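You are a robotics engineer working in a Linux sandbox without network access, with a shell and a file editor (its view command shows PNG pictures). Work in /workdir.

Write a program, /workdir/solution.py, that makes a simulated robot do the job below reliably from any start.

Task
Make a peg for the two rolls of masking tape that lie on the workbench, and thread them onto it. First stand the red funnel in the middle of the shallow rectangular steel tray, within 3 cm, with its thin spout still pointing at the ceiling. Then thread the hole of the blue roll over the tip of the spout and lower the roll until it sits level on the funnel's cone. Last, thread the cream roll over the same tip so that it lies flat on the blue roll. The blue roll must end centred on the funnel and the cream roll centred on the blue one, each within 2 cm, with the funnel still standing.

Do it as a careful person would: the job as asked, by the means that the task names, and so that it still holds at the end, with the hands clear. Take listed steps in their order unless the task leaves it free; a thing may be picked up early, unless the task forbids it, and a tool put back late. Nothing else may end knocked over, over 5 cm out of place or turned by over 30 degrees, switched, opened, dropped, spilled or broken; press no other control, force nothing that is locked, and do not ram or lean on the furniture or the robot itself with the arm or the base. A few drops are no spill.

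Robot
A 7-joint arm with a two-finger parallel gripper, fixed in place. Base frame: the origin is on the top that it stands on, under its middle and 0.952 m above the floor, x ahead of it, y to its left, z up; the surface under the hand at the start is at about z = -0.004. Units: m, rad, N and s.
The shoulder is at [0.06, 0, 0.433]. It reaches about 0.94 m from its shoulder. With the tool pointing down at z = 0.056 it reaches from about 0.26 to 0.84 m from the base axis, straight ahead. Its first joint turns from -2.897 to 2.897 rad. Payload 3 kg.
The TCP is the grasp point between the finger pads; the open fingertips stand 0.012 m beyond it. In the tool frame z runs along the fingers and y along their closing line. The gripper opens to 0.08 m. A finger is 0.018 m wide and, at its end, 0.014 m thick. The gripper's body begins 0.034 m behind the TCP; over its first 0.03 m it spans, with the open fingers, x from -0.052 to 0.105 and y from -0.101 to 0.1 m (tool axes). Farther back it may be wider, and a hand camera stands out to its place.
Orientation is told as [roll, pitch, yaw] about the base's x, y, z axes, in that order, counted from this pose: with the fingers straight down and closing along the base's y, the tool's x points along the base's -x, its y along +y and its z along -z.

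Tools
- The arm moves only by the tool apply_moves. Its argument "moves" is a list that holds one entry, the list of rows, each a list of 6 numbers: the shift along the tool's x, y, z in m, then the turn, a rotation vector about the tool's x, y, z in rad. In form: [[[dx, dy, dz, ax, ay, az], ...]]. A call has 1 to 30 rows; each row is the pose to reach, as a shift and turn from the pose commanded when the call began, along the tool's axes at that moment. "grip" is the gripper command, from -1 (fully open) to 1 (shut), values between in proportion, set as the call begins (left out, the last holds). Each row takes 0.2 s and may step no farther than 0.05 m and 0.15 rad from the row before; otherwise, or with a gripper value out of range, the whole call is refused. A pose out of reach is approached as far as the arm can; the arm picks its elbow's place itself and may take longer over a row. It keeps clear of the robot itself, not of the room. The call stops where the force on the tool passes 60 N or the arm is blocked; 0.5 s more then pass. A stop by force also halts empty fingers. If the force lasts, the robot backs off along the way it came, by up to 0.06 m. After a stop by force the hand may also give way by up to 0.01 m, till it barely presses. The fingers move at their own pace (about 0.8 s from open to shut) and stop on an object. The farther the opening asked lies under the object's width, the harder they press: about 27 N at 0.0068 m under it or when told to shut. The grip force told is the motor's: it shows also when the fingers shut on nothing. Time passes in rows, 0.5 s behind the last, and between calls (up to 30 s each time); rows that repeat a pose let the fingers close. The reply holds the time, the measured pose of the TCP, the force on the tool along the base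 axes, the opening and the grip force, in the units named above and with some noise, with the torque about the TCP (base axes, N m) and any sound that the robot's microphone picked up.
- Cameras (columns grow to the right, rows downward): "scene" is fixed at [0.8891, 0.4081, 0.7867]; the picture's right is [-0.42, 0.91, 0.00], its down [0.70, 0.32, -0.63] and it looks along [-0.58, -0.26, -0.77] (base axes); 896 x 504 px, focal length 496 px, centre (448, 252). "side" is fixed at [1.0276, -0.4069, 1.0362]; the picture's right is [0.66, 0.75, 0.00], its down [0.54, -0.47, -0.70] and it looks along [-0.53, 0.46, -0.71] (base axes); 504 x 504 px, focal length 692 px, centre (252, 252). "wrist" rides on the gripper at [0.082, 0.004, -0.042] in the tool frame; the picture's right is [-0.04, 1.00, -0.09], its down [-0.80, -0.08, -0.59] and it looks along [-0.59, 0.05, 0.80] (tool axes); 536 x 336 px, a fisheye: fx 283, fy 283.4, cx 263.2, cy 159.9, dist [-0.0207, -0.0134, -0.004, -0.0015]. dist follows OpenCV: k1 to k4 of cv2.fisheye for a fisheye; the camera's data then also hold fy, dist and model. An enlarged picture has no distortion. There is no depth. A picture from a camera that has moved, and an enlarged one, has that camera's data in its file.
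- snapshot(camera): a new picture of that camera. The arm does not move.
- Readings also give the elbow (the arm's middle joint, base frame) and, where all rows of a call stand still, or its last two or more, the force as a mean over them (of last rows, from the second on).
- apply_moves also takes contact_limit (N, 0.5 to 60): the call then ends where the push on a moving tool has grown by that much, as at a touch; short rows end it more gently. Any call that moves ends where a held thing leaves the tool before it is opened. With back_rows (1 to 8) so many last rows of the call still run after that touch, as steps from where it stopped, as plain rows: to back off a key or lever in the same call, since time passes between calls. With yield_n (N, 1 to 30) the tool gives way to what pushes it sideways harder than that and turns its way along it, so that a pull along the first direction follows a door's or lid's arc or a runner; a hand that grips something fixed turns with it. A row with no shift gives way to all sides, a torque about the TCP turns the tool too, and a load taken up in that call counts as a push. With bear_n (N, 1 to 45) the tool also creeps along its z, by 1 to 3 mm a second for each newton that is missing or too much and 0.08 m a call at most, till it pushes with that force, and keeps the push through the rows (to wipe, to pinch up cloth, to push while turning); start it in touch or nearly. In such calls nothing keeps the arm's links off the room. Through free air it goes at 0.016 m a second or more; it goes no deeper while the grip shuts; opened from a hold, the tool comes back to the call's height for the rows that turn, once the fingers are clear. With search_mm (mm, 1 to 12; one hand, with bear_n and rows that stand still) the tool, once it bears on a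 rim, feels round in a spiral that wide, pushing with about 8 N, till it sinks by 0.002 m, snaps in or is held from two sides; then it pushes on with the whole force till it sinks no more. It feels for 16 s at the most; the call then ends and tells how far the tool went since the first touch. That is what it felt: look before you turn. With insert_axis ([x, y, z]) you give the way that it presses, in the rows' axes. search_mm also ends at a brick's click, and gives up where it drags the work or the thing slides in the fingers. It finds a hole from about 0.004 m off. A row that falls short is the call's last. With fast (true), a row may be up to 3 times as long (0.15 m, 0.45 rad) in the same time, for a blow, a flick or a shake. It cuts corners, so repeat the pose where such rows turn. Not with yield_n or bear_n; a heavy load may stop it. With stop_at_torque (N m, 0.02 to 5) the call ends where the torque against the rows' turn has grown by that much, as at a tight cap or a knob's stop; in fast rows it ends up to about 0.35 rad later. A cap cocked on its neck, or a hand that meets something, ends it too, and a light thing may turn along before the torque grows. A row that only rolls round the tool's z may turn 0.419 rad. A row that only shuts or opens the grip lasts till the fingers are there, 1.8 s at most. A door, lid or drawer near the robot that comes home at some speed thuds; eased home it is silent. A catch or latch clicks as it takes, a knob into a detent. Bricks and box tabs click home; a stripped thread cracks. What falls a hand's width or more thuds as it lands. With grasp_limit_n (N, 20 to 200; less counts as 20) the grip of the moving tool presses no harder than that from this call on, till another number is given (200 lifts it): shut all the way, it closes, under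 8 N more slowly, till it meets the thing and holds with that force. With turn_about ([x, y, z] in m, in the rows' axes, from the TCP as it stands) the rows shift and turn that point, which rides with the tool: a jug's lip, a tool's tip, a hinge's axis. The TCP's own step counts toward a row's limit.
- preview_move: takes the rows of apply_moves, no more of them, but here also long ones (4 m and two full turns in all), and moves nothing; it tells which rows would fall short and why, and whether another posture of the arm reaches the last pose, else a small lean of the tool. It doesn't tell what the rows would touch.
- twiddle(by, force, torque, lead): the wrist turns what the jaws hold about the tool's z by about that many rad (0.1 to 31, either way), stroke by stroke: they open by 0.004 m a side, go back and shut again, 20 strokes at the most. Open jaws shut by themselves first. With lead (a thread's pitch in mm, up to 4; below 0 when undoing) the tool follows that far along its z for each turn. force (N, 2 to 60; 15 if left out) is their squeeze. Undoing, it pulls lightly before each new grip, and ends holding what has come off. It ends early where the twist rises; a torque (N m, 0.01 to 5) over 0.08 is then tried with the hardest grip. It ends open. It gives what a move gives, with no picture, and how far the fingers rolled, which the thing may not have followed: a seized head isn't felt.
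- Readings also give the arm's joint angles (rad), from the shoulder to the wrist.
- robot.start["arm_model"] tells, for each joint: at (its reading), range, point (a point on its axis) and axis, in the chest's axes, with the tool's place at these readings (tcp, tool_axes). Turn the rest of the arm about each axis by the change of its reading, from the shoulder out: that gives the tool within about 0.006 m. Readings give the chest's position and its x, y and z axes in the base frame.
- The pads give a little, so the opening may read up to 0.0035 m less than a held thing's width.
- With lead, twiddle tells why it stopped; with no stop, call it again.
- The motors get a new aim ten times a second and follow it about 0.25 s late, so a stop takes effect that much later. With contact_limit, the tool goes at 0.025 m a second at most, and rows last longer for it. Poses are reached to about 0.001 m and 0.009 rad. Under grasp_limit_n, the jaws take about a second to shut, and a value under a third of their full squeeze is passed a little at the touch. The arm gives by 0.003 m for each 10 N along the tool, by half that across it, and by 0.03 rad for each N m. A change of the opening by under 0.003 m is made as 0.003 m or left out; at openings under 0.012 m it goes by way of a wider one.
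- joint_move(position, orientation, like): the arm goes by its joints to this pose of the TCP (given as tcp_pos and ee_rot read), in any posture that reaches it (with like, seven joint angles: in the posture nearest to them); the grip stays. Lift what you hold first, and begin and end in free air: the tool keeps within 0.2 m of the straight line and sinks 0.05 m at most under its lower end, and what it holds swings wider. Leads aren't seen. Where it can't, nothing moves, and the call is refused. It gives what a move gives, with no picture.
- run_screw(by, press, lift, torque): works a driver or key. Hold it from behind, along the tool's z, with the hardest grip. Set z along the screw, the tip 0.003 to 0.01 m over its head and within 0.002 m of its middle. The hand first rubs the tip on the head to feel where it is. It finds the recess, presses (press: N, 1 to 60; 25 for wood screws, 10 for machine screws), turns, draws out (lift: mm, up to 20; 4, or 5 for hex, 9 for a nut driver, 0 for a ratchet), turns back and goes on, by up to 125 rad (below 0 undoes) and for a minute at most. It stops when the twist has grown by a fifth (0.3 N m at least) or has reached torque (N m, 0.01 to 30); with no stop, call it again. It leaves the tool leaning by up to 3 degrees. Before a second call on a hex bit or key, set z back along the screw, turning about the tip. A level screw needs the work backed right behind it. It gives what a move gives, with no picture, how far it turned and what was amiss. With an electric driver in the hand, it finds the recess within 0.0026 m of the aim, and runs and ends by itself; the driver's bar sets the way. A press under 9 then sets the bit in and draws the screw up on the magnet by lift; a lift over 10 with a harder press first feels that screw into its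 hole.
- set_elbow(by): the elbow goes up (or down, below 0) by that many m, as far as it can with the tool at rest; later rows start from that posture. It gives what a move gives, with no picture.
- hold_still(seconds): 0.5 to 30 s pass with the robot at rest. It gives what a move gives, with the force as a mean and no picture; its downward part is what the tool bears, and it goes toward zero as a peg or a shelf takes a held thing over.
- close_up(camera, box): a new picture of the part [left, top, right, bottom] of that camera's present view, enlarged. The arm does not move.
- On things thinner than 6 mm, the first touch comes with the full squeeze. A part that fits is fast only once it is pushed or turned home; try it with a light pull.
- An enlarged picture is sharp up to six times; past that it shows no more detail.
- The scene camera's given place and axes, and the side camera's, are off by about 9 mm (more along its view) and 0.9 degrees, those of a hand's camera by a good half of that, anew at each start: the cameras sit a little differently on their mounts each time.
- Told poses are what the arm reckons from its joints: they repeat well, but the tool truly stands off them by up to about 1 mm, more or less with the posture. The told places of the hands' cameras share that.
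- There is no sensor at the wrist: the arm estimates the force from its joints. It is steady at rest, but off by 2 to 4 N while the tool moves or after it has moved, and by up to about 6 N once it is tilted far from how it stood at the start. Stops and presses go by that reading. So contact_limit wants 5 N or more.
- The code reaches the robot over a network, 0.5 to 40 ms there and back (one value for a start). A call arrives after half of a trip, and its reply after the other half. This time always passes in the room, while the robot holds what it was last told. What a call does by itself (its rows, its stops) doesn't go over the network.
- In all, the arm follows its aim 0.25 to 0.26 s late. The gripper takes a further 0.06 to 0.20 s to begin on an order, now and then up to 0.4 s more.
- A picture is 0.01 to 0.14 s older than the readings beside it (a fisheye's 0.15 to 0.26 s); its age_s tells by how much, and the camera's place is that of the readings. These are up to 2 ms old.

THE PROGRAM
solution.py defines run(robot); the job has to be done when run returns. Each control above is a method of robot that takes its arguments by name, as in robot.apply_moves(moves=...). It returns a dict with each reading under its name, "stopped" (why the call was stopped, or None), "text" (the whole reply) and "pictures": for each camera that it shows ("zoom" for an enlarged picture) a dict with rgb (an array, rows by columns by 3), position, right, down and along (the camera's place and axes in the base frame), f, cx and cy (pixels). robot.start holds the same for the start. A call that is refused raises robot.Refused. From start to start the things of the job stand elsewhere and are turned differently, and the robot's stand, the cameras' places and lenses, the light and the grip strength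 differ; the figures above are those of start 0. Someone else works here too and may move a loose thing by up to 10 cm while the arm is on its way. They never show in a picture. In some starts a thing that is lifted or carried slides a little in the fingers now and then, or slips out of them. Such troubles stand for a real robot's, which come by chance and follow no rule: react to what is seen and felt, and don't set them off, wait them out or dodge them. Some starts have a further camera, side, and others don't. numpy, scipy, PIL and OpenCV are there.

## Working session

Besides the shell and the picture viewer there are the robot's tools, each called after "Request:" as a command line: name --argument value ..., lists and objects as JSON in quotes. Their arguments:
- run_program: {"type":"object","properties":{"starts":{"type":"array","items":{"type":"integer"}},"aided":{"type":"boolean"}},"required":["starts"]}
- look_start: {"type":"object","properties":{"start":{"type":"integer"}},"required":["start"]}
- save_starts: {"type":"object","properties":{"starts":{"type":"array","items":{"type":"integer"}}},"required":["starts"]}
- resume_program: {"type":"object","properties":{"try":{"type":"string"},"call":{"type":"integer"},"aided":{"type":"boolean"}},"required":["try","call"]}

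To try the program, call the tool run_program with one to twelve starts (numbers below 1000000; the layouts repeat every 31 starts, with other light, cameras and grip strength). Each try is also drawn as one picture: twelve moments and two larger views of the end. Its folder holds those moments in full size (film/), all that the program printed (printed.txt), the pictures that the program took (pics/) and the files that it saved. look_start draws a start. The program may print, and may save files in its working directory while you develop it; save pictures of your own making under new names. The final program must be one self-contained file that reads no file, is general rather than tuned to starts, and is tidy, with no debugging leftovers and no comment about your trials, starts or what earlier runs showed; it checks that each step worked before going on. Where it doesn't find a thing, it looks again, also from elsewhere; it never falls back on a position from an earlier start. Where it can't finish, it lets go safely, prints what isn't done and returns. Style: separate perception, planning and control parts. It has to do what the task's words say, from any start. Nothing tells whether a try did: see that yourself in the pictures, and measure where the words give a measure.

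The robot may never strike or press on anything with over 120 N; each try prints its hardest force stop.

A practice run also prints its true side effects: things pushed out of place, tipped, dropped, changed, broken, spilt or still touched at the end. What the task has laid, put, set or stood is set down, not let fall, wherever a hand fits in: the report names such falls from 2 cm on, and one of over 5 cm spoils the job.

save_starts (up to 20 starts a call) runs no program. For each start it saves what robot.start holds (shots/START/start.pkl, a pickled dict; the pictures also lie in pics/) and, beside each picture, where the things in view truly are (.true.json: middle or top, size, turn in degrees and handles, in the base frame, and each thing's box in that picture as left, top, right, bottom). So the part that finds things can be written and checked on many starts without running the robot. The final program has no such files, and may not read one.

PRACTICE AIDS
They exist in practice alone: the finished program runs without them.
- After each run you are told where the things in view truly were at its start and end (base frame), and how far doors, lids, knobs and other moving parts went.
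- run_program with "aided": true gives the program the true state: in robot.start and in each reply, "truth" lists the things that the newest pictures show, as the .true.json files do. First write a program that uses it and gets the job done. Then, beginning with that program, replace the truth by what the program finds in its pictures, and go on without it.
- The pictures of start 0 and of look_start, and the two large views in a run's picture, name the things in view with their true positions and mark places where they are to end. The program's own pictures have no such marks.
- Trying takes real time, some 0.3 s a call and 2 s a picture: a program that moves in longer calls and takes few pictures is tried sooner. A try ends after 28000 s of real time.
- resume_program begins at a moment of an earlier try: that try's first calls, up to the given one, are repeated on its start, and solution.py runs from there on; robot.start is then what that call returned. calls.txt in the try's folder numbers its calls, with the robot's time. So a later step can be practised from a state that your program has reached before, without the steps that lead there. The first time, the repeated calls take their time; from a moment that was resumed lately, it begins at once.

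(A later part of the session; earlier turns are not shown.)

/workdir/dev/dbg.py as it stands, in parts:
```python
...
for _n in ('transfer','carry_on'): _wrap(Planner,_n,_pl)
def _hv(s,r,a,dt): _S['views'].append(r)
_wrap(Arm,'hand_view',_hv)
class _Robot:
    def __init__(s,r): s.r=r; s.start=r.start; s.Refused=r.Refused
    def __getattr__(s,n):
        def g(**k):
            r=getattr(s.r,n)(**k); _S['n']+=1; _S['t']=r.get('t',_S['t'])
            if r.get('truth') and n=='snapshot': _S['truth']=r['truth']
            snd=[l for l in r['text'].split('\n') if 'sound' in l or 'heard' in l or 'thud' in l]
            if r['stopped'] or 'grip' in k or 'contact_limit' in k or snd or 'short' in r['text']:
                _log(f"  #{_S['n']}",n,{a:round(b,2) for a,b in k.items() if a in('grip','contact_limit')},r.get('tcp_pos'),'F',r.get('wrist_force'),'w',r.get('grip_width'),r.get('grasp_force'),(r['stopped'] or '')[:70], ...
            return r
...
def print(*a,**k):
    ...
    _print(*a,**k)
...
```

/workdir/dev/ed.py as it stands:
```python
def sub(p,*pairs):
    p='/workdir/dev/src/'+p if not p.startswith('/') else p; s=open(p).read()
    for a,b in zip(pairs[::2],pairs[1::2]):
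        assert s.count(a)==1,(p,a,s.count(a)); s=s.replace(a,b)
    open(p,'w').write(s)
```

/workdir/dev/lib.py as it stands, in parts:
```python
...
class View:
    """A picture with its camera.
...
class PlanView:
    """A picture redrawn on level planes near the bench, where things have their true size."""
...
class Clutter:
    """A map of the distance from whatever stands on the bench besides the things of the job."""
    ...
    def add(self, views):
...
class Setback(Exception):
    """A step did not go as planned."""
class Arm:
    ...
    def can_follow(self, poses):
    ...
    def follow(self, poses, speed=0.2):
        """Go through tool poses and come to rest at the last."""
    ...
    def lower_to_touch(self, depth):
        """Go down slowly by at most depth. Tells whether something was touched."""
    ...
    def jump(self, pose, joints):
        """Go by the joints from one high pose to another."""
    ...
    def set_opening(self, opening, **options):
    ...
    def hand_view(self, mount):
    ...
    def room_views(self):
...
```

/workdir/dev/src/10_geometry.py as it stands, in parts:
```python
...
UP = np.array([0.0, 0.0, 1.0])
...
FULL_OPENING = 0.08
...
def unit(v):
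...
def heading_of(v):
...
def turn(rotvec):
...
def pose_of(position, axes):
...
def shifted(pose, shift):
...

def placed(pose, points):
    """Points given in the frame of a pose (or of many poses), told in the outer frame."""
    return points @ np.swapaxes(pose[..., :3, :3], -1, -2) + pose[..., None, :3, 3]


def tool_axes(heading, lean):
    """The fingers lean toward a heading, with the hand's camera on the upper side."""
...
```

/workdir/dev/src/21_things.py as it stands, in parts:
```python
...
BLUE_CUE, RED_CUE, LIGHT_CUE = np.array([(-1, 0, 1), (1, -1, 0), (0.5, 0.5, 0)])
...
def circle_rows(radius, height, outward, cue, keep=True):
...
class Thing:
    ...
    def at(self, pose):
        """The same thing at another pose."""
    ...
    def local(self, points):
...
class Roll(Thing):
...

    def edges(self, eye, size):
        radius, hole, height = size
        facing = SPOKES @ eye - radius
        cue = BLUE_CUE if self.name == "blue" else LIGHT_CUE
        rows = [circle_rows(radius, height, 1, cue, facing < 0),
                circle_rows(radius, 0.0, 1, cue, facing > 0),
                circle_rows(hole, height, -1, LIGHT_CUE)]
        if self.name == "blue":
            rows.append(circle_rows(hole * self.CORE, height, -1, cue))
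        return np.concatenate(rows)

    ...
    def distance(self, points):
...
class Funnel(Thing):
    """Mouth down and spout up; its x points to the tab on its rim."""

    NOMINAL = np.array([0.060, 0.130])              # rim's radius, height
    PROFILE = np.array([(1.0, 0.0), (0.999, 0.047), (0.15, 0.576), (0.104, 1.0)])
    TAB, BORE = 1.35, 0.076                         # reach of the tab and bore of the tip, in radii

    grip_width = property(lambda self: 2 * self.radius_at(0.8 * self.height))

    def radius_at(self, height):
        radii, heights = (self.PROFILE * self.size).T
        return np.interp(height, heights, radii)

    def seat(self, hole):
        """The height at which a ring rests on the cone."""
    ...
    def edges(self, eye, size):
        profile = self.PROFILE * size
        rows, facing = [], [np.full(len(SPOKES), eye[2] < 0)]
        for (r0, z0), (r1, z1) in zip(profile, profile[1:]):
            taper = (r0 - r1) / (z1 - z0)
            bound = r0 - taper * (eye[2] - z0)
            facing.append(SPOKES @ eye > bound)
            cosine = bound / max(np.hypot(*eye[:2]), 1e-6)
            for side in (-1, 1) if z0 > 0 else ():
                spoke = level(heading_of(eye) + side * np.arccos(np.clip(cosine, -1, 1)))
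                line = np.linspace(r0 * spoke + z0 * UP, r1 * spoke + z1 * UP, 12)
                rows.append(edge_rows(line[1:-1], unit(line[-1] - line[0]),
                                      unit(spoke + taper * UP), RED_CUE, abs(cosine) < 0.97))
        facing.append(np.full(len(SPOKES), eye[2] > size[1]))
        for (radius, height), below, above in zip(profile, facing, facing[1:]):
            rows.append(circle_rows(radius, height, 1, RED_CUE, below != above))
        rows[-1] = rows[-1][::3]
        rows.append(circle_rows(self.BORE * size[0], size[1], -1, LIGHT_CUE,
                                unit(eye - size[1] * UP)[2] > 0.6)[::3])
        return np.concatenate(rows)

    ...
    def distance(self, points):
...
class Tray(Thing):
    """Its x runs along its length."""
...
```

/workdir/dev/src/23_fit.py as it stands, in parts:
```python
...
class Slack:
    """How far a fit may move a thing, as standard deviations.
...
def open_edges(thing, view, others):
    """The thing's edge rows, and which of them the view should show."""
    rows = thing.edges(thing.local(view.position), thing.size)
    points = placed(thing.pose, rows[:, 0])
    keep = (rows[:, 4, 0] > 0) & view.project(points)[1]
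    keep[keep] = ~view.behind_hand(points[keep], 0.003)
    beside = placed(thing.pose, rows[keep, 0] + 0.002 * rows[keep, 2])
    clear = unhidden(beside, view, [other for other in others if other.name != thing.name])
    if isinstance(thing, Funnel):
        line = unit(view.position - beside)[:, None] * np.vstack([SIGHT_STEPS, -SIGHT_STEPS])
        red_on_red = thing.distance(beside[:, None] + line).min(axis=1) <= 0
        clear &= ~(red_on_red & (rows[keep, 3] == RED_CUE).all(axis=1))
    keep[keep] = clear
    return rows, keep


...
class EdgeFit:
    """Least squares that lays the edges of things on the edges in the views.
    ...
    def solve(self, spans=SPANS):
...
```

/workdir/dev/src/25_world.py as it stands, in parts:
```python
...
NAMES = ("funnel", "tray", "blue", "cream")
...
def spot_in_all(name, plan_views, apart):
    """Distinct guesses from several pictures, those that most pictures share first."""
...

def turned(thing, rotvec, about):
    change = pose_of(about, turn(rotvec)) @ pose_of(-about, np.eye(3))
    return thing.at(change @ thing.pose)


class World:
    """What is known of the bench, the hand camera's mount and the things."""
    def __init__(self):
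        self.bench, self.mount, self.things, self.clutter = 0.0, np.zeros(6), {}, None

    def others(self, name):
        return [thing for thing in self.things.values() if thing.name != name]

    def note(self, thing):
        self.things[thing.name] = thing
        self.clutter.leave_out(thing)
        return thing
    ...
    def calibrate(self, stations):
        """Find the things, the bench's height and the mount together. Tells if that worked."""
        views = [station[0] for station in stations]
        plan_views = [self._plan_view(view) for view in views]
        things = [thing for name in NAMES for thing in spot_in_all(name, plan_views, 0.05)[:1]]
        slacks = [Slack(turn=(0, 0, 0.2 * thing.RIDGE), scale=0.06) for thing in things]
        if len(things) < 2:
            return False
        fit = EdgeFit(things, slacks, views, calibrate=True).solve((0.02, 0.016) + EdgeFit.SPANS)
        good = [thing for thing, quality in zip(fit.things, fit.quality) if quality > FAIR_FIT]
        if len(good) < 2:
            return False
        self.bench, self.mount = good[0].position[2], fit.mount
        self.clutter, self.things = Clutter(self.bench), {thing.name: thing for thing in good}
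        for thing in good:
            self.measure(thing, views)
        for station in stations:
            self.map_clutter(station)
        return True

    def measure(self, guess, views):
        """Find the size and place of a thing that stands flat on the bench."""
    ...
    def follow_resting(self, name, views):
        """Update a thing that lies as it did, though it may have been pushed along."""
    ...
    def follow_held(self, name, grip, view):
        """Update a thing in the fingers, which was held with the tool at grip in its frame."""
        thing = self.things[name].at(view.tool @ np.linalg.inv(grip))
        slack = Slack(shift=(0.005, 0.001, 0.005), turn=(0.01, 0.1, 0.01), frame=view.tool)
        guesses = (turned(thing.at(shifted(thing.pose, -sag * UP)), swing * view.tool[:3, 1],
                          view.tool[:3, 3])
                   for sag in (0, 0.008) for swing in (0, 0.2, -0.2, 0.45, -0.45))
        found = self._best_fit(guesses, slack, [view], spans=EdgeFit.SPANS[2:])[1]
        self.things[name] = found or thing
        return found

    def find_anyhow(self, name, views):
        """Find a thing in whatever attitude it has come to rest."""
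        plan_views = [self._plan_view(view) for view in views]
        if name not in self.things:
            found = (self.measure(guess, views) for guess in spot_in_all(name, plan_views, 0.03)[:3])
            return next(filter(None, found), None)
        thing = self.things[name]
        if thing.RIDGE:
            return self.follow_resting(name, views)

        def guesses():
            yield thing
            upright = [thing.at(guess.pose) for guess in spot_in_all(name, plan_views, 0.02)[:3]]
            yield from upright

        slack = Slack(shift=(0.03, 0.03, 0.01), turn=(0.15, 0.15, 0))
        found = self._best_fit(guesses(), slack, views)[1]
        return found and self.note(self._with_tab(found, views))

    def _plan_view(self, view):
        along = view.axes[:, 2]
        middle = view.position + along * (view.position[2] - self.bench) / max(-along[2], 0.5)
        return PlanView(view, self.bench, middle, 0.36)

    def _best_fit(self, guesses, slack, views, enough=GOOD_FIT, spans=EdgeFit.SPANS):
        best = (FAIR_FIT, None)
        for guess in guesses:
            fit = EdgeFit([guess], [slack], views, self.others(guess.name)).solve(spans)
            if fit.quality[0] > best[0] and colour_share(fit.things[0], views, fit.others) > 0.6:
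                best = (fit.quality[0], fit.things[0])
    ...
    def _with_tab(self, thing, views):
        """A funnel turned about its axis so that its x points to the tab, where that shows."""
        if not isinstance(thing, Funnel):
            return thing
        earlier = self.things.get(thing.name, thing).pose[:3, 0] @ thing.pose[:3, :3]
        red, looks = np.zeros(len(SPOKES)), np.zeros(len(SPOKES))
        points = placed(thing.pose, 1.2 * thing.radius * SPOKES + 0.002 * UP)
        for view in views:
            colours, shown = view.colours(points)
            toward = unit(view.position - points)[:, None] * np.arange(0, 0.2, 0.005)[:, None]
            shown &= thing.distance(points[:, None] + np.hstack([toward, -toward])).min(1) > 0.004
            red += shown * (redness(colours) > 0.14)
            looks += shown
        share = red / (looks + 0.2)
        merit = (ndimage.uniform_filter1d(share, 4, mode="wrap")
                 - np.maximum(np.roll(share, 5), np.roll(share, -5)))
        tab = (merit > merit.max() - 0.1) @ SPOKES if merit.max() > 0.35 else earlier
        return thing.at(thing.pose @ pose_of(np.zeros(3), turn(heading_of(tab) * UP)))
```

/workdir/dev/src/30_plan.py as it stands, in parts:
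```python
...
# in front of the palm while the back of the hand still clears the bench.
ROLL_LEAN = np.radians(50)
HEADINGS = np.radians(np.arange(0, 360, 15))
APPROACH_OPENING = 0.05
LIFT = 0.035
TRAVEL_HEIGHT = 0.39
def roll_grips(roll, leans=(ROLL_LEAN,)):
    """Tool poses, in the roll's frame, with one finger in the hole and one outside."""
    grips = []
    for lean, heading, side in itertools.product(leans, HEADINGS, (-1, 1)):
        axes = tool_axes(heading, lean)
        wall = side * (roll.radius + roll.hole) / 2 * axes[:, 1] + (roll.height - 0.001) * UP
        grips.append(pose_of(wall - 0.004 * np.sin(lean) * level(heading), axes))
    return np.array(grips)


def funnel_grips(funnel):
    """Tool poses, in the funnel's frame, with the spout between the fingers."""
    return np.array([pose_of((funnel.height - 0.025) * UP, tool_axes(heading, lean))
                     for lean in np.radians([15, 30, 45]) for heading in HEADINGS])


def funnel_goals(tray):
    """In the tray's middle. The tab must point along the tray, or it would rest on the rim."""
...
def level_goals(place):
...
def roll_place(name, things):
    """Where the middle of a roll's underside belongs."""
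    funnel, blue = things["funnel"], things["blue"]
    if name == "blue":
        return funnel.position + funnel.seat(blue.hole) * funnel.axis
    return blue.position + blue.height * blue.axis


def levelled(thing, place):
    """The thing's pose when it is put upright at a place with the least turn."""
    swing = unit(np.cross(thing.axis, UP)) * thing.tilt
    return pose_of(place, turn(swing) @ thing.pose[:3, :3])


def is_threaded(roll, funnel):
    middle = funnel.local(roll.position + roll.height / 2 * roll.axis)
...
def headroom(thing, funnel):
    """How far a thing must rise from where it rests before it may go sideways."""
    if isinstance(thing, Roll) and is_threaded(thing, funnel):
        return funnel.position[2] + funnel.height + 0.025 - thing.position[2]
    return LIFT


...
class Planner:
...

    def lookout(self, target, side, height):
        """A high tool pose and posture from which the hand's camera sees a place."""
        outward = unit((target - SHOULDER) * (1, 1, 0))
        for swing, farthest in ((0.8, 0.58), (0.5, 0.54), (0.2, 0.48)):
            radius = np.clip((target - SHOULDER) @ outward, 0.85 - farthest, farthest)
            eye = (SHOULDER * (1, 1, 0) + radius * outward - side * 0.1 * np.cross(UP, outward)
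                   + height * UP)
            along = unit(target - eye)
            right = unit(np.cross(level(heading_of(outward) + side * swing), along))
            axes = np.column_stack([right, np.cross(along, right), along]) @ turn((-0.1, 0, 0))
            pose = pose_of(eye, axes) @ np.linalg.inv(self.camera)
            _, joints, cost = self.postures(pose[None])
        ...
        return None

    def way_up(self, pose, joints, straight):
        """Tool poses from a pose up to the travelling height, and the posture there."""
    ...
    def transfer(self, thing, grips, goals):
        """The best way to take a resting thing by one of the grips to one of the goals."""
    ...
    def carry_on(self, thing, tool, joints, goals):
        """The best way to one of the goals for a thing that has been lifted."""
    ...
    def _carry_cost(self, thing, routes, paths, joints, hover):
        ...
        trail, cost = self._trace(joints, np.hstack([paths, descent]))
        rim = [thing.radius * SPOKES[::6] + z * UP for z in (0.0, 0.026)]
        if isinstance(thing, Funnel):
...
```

View /tmp/a.png

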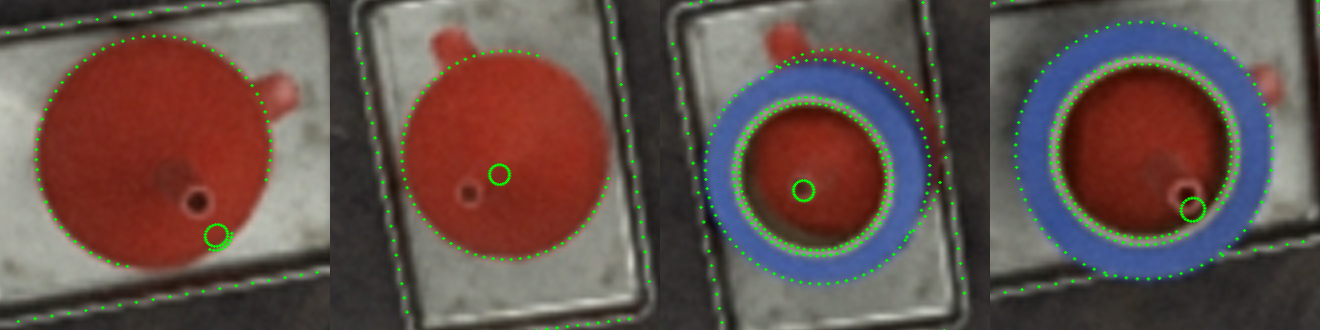

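```bash
cd /workdir && python - <<'EOF'
import sys; sys.path.insert(0,'dev')
from ed import sub
sub('21_things.py',
"""    TAB, BORE = 1.35, 0.076                         # reach of the tab and bore of the tip, in radii
""","""    TAB = 1.35                                      # the tab's reach over the rim's radius
""",
"""        rows.append(circle_rows(self.BORE * size[0], size[1], -1, LIGHT_CUE,
                                unit(eye - size[1] * UP)[2] > 0.6)[::3])
""","",
"""    def edges(self, eye, size):
        rows = []
        for outward""","""    def surrounds(self, point):
        return bool(np.all(np.abs(self.local(point)[:2]) < self.size[:2]))

    def edges(self, eye, size):
        rows = []
        for outward""")
sub('23_fit.py',
"""        red_on_red = thing.distance(beside[:, None] + line).min(axis=1) <= 0
        clear &= ~(red_on_red & (rows[keep, 3] == RED_CUE).all(axis=1))
""","""        clear &= thing.distance(beside[:, None] + line).min(axis=1) > 0     # red on red is no edge
""")
s=open('dev/src/25_world.py').read()
a=s.index('    def find_anyhow'); b=s.index('    def _plan_view')
s=s[:a]+'''    def find_anyhow(self, name, views):
        """Find a thing in whatever attitude it has come to rest, or else count it as lost."""
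        self.lost.add(name)
        plan_views = [self._plan_view(view) for view in views]
        if name not in self.things:
            guesses = spot_in_all(name, plan_views, 0.03)[:3]
            return next(filter(None, (self.measure(guess, views) for guess in guesses)), None)
        thing = self.things[name]
        if isinstance(thing, Tray) or self.covering(thing):
            return self.follow_resting(name, views)

        def guesses():
            yield thing
            for guess in spot_in_all(name, plan_views, 0.02)[:3]:
                yield thing.at(guess.pose)

        found = self._best_fit(guesses(), Slack((0.03, 0.03, 0.01), (0.15, 0.15, 0)), views)[1]
        return found and self.note(self._with_tab(self._settled(found, views), views))

    def _settled(self, thing, views):
        """A thing that lies about flat on the bench or in the tray, fitted as lying just so."""
        floor = self.bench + any(isinstance(other, Tray) and other.surrounds(thing.position)
                                 for other in self.others(thing.name)) * Tray.FLOOR
        if thing.tilt > np.radians(4.5) or abs(thing.position[2] - floor) > 0.007:
            return thing
        flat = thing.at(levelled(thing, np.r_[thing.position[:2], floor]))
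        return EdgeFit([flat], [Slack()], views, self.others(thing.name)).solve().things[0]

'''+s[b:]
open('dev/src/25_world.py','w').write(s)
sub('25_world.py',
"""        self.bench, self.mount, self.things, self.clutter = 0.0, np.zeros(6), {}, None

    def others(self, name):
        return [thing for thing in self.things.values() if thing.name != name]

    def note(self, thing):
        self.things[thing.name] = thing
""",'''        self.bench, self.mount, self.clutter = 0.0, np.zeros(6), None
        self.things, self.lost = {}, set(NAMES)

    def others(self, name):
        return [thing for thing in self.things.values() if thing.name not in self.lost | {name}]

    def covering(self, thing):
        """The rolls that lie on top of a thing."""
        return [other for other in self.others(thing.name) if isinstance(other, Roll)
                and other.position[2] > thing.position[2] + 0.01
                and off_centre(other, thing) < other.radius]

    def note(self, thing):
        self.things[thing.name] = thing
        self.lost.discard(thing.name)
''',
"""def turned(thing, rotvec, about):
    change = pose_of(about, turn(rotvec)) @ pose_of(-about, np.eye(3))
    return thing.at(change @ thing.pose)


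""","",
"""        guesses = (turned(thing.at(shifted(thing.pose, -sag * UP)), swing * view.tool[:3, 1],
                          view.tool[:3, 3])
""","""        guesses = (thing.at(turned(shifted(thing.pose, -sag * UP), swing * view.tool[:3, 1],
                                   view.tool[:3, 3]))
""",
"for sag in (0, 0.008) for swing in (0, 0.2, -0.2, 0.45, -0.45))","for swing in (0, 0.2, -0.2, 0.45, -0.45) for sag in (0, 0.012))",
"""        if not isinstance(thing, Funnel):
            return thing
""","""        if not isinstance(thing, Funnel) or self.covering(thing):
            return thing
""",
"""        self.clutter, self.things = Clutter(self.bench), {thing.name: thing for thing in good}
""","""        self.clutter = Clutter(self.bench)
        for thing in good:
            self.note(thing)
""")
sub('10_geometry.py',
"""def placed(pose, points):""","""def turned(pose, rotvec, about):
    return pose_of(about, turn(rotvec)) @ shifted(pose, -about)


def placed(pose, points):""")
sub('30_plan.py',
'''def levelled(thing, place):
    """The thing's pose when it is put upright at a place with the least turn."""
    swing = unit(np.cross(thing.axis, UP)) * thing.tilt
    return pose_of(place, turn(swing) @ thing.pose[:3, :3])


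''','',
"LIFT = 0.035","LIFT = 0.055",
"""    return np.array([pose_of((funnel.height - 0.025) * UP, tool_axes(heading, lean))
                     for lean in np.radians([15, 30, 45]) for heading in HEADINGS])
""","""    grips = []
    for lean, heading in itertools.product(np.radians([20, 32, 45]), HEADINGS):
        depth = min(0.034 / np.cos(lean) - 0.008, 0.424 * funnel.height - 0.02)
        grips.append(pose_of((funnel.height - depth) * UP, tool_axes(heading, lean)))
    return np.array(grips)
""",
"""    return blue.position + blue.height * blue.axis
""",'''    return blue.position + blue.height * UP


def dipped(tool, place, hole):
    """A tool pose that holds a roll level at a place on the cone, with the held side raised.

    The finger in the hole would meet the cone before the roll does. So the far side of the hole
    goes to its seat first, and the held side follows when the fingers open.
    """
    toward = unit((tool[:3, 3] - place) * (1, 1, 0))
    return turned(tool, ROLL_DIP * np.cross(toward, UP), place - hole * toward)
''',
"ROLL_LEAN = np.radians(50)\n","ROLL_LEAN = np.radians(50)\nROLL_DIP = np.radians(13)\n",
"funnel.height + 0.025 - thing","funnel.height + 0.03 - thing",
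"def lookout(self, target, side, height):","def lookout(self, target, aside, height):",
"- side * 0.1 * np.cross","- aside * np.cross",
"heading_of(outward) + side * swing","heading_of(outward) + np.sign(aside) * swing",
"for z in (0.0, 0.026)]","for z in (-0.015, 0.026)]",
)
EOF
cat > dev/src/50_job.py <<'EOF'
# ======================================================================================
# The job
# ======================================================================================

class Job:
    STEPS = ("funnel", "blue", "cream")
    STEEP = ((0.1, 0.48), (-0.1, 0.55))         # lookouts: how far aside and how high the camera is
    SLANTING = ((0.24, 0.45), (-0.24, 0.45))
    MOST_TURNS = 7

    def __init__(self, robot):
        self.arm, self.world = Arm(robot), World()
        camera = np.linalg.inv(self.arm.pose) @ View(robot.start["pictures"]["wrist"]).told
        self.planner = Planner(self.world, np.array(robot.start["arm_model"]["range"]), camera)
        self.held, self.grip = None, None

    def work(self):
        self.survey()
        for _ in range(self.MOST_TURNS):
            for name in sorted(self.world.lost):
                self.search(name)
            undone = self.undone()
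            if self.world.lost or not undone:
                return
            name = undone[0]
            try:
                self.put_in_place(name)
            except Setback as setback:
                print(f"{name}: {setback}")
                self.let_go()
            self.inspect(self.world.things[name].position)

    def undone(self):
        """The steps that the last look showed not to be done."""
        things = self.world.things
        funnel, tray = things["funnel"], things["tray"]
        good = {"funnel": off_centre(funnel, tray) < 0.022 and funnel.tilt < np.radians(4)}
        for name in ("blue", "cream"):
            good[name] = (np.linalg.norm(things[name].position - roll_place(name, things)) < 0.012
                          and things[name].tilt < np.radians(10))
        return [name for name in self.STEPS if not good[name]]

    # ---- looking ----

    def view(self):
        return self.arm.hand_view(self.world.mount)

    def rise(self, straight=0.12):
        if self.arm.pose[2, 3] < TRAVEL_HEIGHT - 0.04:
            self.arm.follow(self.planner.way_up(self.arm.pose, self.arm.joints, straight)[0])

    def parallax_views(self):
        views = [self.view()]
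        pose = self.arm.pose
        for direction in views[0].axes.T[:2]:
            self.arm.follow([shifted(pose, 0.035 * direction)])
            views.append(self.view())
        return views

    def look_at(self, place, lookouts, parallax=False):
        """Views of a place from the lookouts, each as a list of views a little apart."""
        self.rise()
        if self.arm.opening < FULL_OPENING - 0.005:
            self.arm.set_opening(FULL_OPENING)
        stations = []
        lookouts = [self.planner.lookout(place, *lookout) for lookout in lookouts]
        for pose, joints in sorted(filter(None, lookouts),
                                   key=lambda lookout: np.abs(lookout[1] - self.arm.joints).max()):
            try:
                self.arm.jump(pose, joints)
                stations.append(self.parallax_views() if parallax else [self.view()])
            except Setback as setback:
                print(f"a lookout was left out: {setback}")
        return stations

    def survey(self):
        self.rise()
        plan_views = [PlanView(view, self.world.bench) for view in self.arm.room_views()]
        places = [guess.position for name in NAMES
                  for guess in spot_in_all(name, plan_views, 0.09)[:1]]
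        stations = [station for place in places
                    for station in self.look_at(place, self.STEEP, parallax=True)]
        self.world.calibrate(stations)

    def search(self, name):
        plan_views = [PlanView(view, self.world.bench) for view in self.arm.room_views()]
        for guess in spot_in_all(name, plan_views, 0.09)[:2]:
            views = [station[0] for station in self.look_at(guess.position, self.STEEP)]
            if self.world.find_anyhow(name, views):
                return

    def inspect(self, place):
        views = [station[0] for station in self.look_at(place, self.SLANTING)]
        for name in ("cream", "blue", "funnel", "tray"):
            if np.linalg.norm((self.world.things[name].position - place)[:2]) < 0.2:
                self.world.find_anyhow(name, views)

    # ---- handling ----

    def goals(self, name):
        things = self.world.things
        if name == "funnel":
            return funnel_goals(things["tray"])
        return level_goals(roll_place(name, things))

    def put_in_place(self, name):
        self.pick_up(name)
        for _ in range(3):
            self.carry(name)
            target = self.aim(name)
            if np.linalg.norm((target - self.arm.pose)[:2, 3]) < 0.015:
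                return self.set_down(name, target)
        raise Setback("it cannot be brought over its place")

    def pick_up(self, name):
        thing = self.world.things[name]
        grips = funnel_grips(thing) if name == "funnel" else roll_grips(thing)
        plan = self.planner.transfer(thing, grips, self.goals(name))
        if plan is None:
            raise Setback("there is no clear way to take it")
        way, joints = self.planner.way_up(thing.pose @ plan.grip, plan.joints, 0.12)
        self.rise()
        self.arm.jump(way[-1], joints)
        self.arm.follow(way[:1])
        if not self.arm.can_follow([thing.pose @ plan.grip, *plan.path, plan.end]):
            raise Setback("the arm cannot go the planned way")
        for height in (0.045, 0.0):
            seen = self.world.follow_resting(name, [self.view()])
            if seen is None or np.linalg.norm(seen.position - thing.position) > 0.015:
                raise Setback("it is no longer where it was")
            if height:
                self.arm.set_opening(APPROACH_OPENING)
            target = shifted(thing.pose @ plan.grip, seen.position - thing.position + height * UP)
            self.arm.follow([target], speed=0.08)
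        self.held, self.grip = name, np.linalg.inv(seen.pose) @ target
        self.arm.set_opening(0.0)
        self.check_hold()
        lift = headroom(seen, self.world.things["funnel"])
        self.arm.follow([shifted(target, lift * UP)], speed=0.06)

    def holds(self):
        return abs(self.arm.opening - self.world.things[self.held].grip_width) < 0.007

    def check_hold(self):
        if not self.holds():
            raise Setback("it is not in the fingers")

    def look_at_load(self):
        """See how the held thing sits in the fingers now."""
        self.check_hold()
        view = self.view()
        thing = self.world.follow_held(self.held, self.grip, view)
        if thing is None:
            raise Setback("it cannot be made out in the fingers")
        self.grip = np.linalg.inv(thing.pose) @ view.tool
        return thing, view

    def carry(self, name):
        thing, view = self.look_at_load()
        plan = self.planner.carry_on(thing, view.tool, self.arm.joints, self.goals(name))
        if plan is None:
            raise Setback("there is no clear way to carry it")
        self.arm.follow(plan.path, speed=0.12)

    def aim(self, name):
        """Look at the load and at what lies under it. Gives the tool's pose for setting it down."""
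        thing, view = self.look_at_load()
        base = {"funnel": "tray", "blue": "funnel", "cream": "blue"}[name]
        if self.world.follow_resting(base, [view]) is None:
            print(f"the {base} is not where it was")
        place = self.goals(name)[0, :3, 3]
        target = levelled(thing, place) @ self.grip
        return dipped(target, place, thing.hole) if name == "blue" else target

    def set_down(self, name, target):
        height = self.arm.pose[2, 3] - target[2, 3]
        self.arm.follow([shifted(target, height * UP), shifted(target, 0.035 * UP)], speed=0.06)
        target = self.aim(name)
        self.arm.follow([shifted(target, 0.012 * UP)], speed=0.03)
        self.arm.lower_to_touch(0.02)
        self.release()

    def release(self):
        thing = self.world.things[self.held]
        self.world.things[self.held] = thing.at(self.arm.pose @ np.linalg.inv(self.grip))
        self.arm.set_opening(self.arm.opening + (0.03 if self.held == "funnel" else 0.009))
        self.held = None
        self.arm.follow([shifted(self.arm.pose, 0.03 * UP)], speed=0.04)

    def let_go(self):
        if self.held:
            self.arm.follow([self.arm.pose])
            thing = self.world.things[self.held].at(self.arm.pose @ np.linalg.inv(self.grip))
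            if self.holds():
                self.arm.lower_to_touch(thing.position[2] - self.world.bench + 0.005)
            self.release()


def run(robot):
    job = Job(robot)
    job.work()
    print("undone", job.undone(), job.world.lost)
EOF
cat >> dev/src/21_things.py <<'EOF'
def levelled(thing, place):
    """The thing's pose when it is put upright at a place with the least turn."""
    swing = unit(np.cross(thing.axis, UP)) * thing.tilt
    return pose_of(place, turn(swing) @ thing.pose[:3, :3])


def off_centre(thing, other):
    return np.linalg.norm((thing.position - other.position)[:2])


EOF
python - <<'EOF'
import sys; sys.path.insert(0,'/workdir/dev')
from ed import sub
sub('/workdir/dev/dbg.py',
"r['text'][:200] if n=='preview_move' else '')","r['text'][:200] if 'short' in r['text'] else '')",
"def _hv(s,r,a,dt): _S['views'].append(r)","""def _hv(s,r,a,dt):
    _S['views'].append(r); r.truth=[t for t in (_S['truth'] or []) if t['name'] in('funnel','steel drip tray','masking tape')]
    r.known={k:(type(t).__name__,dict(t.__dict__)) for k,t in _S['job'].world.things.items()}; r.held=_S['job'].held; r.grip=_S['job'].grip""")
EOF
dev/build.sh; python -c "import solution"
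```

```text
(no output)
```

Request:
run_program --starts '[0,1,2,3]' --aided true

```text
start 0: the program ran to its end; ended at 220 s after 146 calls; force stops 0; side effects: none; picture: runs/011_start0/film.png
truly, at the start (base frame, m): funnel middle [0.686, 0.172, 0.063], turned -80.0 degrees; drip tray top [0.498, 0.072, 0.0], turned -59.0 degrees; masking tape middle [0.229, 0.119, 0.009], turned -140.0 degrees; masking tape middle [0.197, -0.059, 0.009], turned -84.0 degrees; yellow oil can middle [0.307, 0.492, 0.028], turned 110.0 degrees; yellow spout middle [0.301, 0.415, 0.002], turned -28.0 degrees; jointing paste tube middle [0.42, 0.422, 0.01], turned -11.0 degrees; oil can trigger middle [0.337, 0.555, 0.051], turned to -0.0 degrees (shut 0.0, open 12.0); metal bottle cap middle [0.2, 0.45, 0.004], turned 7.0 degrees; black pump head middle [0.323, 0.521, 0.023], turned 111.0 degrees; red screwdriver middle [0.392, 0.477, 0.003], turned 171.0 degrees; oily rag middle [0.392, 0.502, -0.002], its own corners [[0.273, 0.341, -0.004], [0.597, 0.364, -0.004], [0.424, 0.72, -0.004], [0.169, 0.558, -0.003]], 100% lying open; pump outlet middle [0.351, 0.586, 0.031], turned to -0.0 degrees (shut 0.0, open 4.0); cotton bud middle [0.251, 0.564, 0.0], turned -47.0 degrees; thinnest hex key middle [0.467, 0.572, -0.001], turned 87.0 degrees
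truly, at the end (base frame, m): funnel middle [0.505, 0.07, 0.067], turned -78.0 degrees; drip tray top [0.498, 0.072, 0.0], turned -59.0 degrees; masking tape middle [0.505, 0.078, 0.049], turned -170.0 degrees; masking tape middle [0.197, -0.059, 0.009], turned -84.0 degrees; steel drip tray middle [0.498, 0.072, 0.005], turned -59.0 degrees
truly, parts that move: oil can trigger turns from 0 (shut) to 12 (open) degrees: -0 at the start, -0 to -0 on the way, -0 at the end; pump outlet turns from 0 (shut) to 4 (open) degrees: -0 at the start, -0 to -0 on the way, -0 at the end
cream: there is no clear way to take it
cream: there is no clear way to take it
cream: there is no clear way to take it
cream: there is no clear way to take it
cream: there is no clear way to take it
undone ['cream'] set()

start 1: the program ran to its end; ended at 175 s after 144 calls; force stops 0; side effects: none; picture: runs/011_start1/film.png
truly, at the start (base frame, m): funnel middle [0.638, 0.519, 0.059], turned -168.0 degrees; drip tray top [0.557, 0.207, 0.0], turned -123.0 degrees; masking tape middle [0.465, 0.337, 0.009], turned -123.0 degrees; masking tape middle [0.314, -0.046, 0.009], turned -42.0 degrees; steel drip tray middle [0.557, 0.207, 0.005], turned -123.0 degrees; yellow spout middle [0.192, 0.396, 0.002], turned 15.0 degrees; jointing paste tube middle [0.268, 0.477, 0.01], turned 32.0 degrees
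truly, at the end (base frame, m): funnel middle [0.559, 0.206, 0.063], turned -144.0 degrees; drip tray top [0.557, 0.207, 0.0], turned -123.0 degrees; masking tape middle [0.567, 0.211, 0.045], turned -144.0 degrees; masking tape middle [0.567, 0.212, 0.07], turned -42.0 degrees; steel drip tray middle [0.557, 0.207, 0.005], turned -123.0 degrees
truly, parts that move: oil can trigger turns from 0 (shut) to 12 (open) degrees: -0 at the start, -0 to -0 on the way, -0 at the end; pump outlet turns from 0 (shut) to 4 (open) degrees: -0 at the start, -0 to -0 on the way, -0 at the end; bench scale tare button slides from 0 (shut) to 2 (open) mm: -0 at the start, -0 to -0 on the way, -0 at the end
undone [] set()

start 2: the program ran to its end; ended at 211 s after 145 calls; force stops 0; side effects: none; picture: runs/011_start2/film.png
truly, at the start (base frame, m): funnel middle [0.651, -0.469, 0.051], turned -162.0 degrees; drip tray top [0.417, -0.306, -0.006], turned -78.0 degrees; masking tape middle [0.258, -0.066, 0.003], turned 54.0 degrees; masking tape middle [0.174, -0.163, 0.003], turned -19.0 degrees; steel drip tray middle [0.417, -0.306, -0.001], turned -78.0 degrees; jointing paste tube middle [0.546, -0.024, 0.003], turned -58.0 degrees; lid middle [0.278, 0.159, 0.216], turned -6.0 degrees
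truly, at the end (base frame, m): funnel middle [0.413, -0.318, 0.055], turned -95.0 degrees; drip tray top [0.417, -0.306, -0.006], turned -78.0 degrees; masking tape middle [0.412, -0.311, 0.04], turned 40.0 degrees; masking tape middle [0.174, -0.163, 0.003], turned -19.0 degrees
truly, parts that move: vice jaw slides from 0 (shut) to 77 (open) mm: 0 at the start, 0 to 0 on the way, 0 at the end; oil can trigger turns from 0 (shut) to 12 (open) degrees: -0 at the start, -0 to -0 on the way, -0 at the end
the funnel is not where it was
cream: there is no clear way to take it
cream: there is no clear way to take it
cream: there is no clear way to take it
cream: there is no clear way to take it
cream: there is no clear way to take it
undone ['cream'] set()

start 3: the program ran to its end; ended at 193 s after 145 calls; force stops 0; side effects: none; picture: runs/011_start3/film.png
truly, at the start (base frame, m): funnel middle [0.797, 0.418, 0.059], turned 63.0 degrees; drip tray top [0.694, 0.157, -0.004], turned 36.0 degrees; masking tape middle [0.23, -0.155, 0.005], turned -121.0 degrees; masking tape middle [0.339, 0.097, 0.005], turned -67.0 degrees; green bottle cap middle [0.518, -0.005, 0.169], turned -138.0 degrees; machine oil bottle middle [0.518, -0.005, 0.083], turned -138.0 degrees; steel drip tray middle [0.694, 0.157, 0.002], turned 36.0 degrees
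truly, at the end (base frame, m): funnel middle [0.696, 0.163, 0.064], turned 44.0 degrees; drip tray top [0.694, 0.157, -0.004], turned 36.0 degrees; masking tape middle [0.688, 0.156, 0.044], turned -136.0 degrees; masking tape middle [0.687, 0.155, 0.071], turned -51.0 degrees; green bottle cap middle [0.518, -0.005, 0.169], turned -138.0 degrees; steel drip tray middle [0.694, 0.157, 0.002], turned 36.0 degrees
truly, parts that move: oil can trigger turns from 0 (shut) to 12 (open) degrees: -0 at the start, -0 to -0 on the way, -0 at the end; pump outlet turns from 0 (shut) to 4 (open) degrees: -0 at the start, -0 to -0 on the way, -0 at the end
undone [] set()
```

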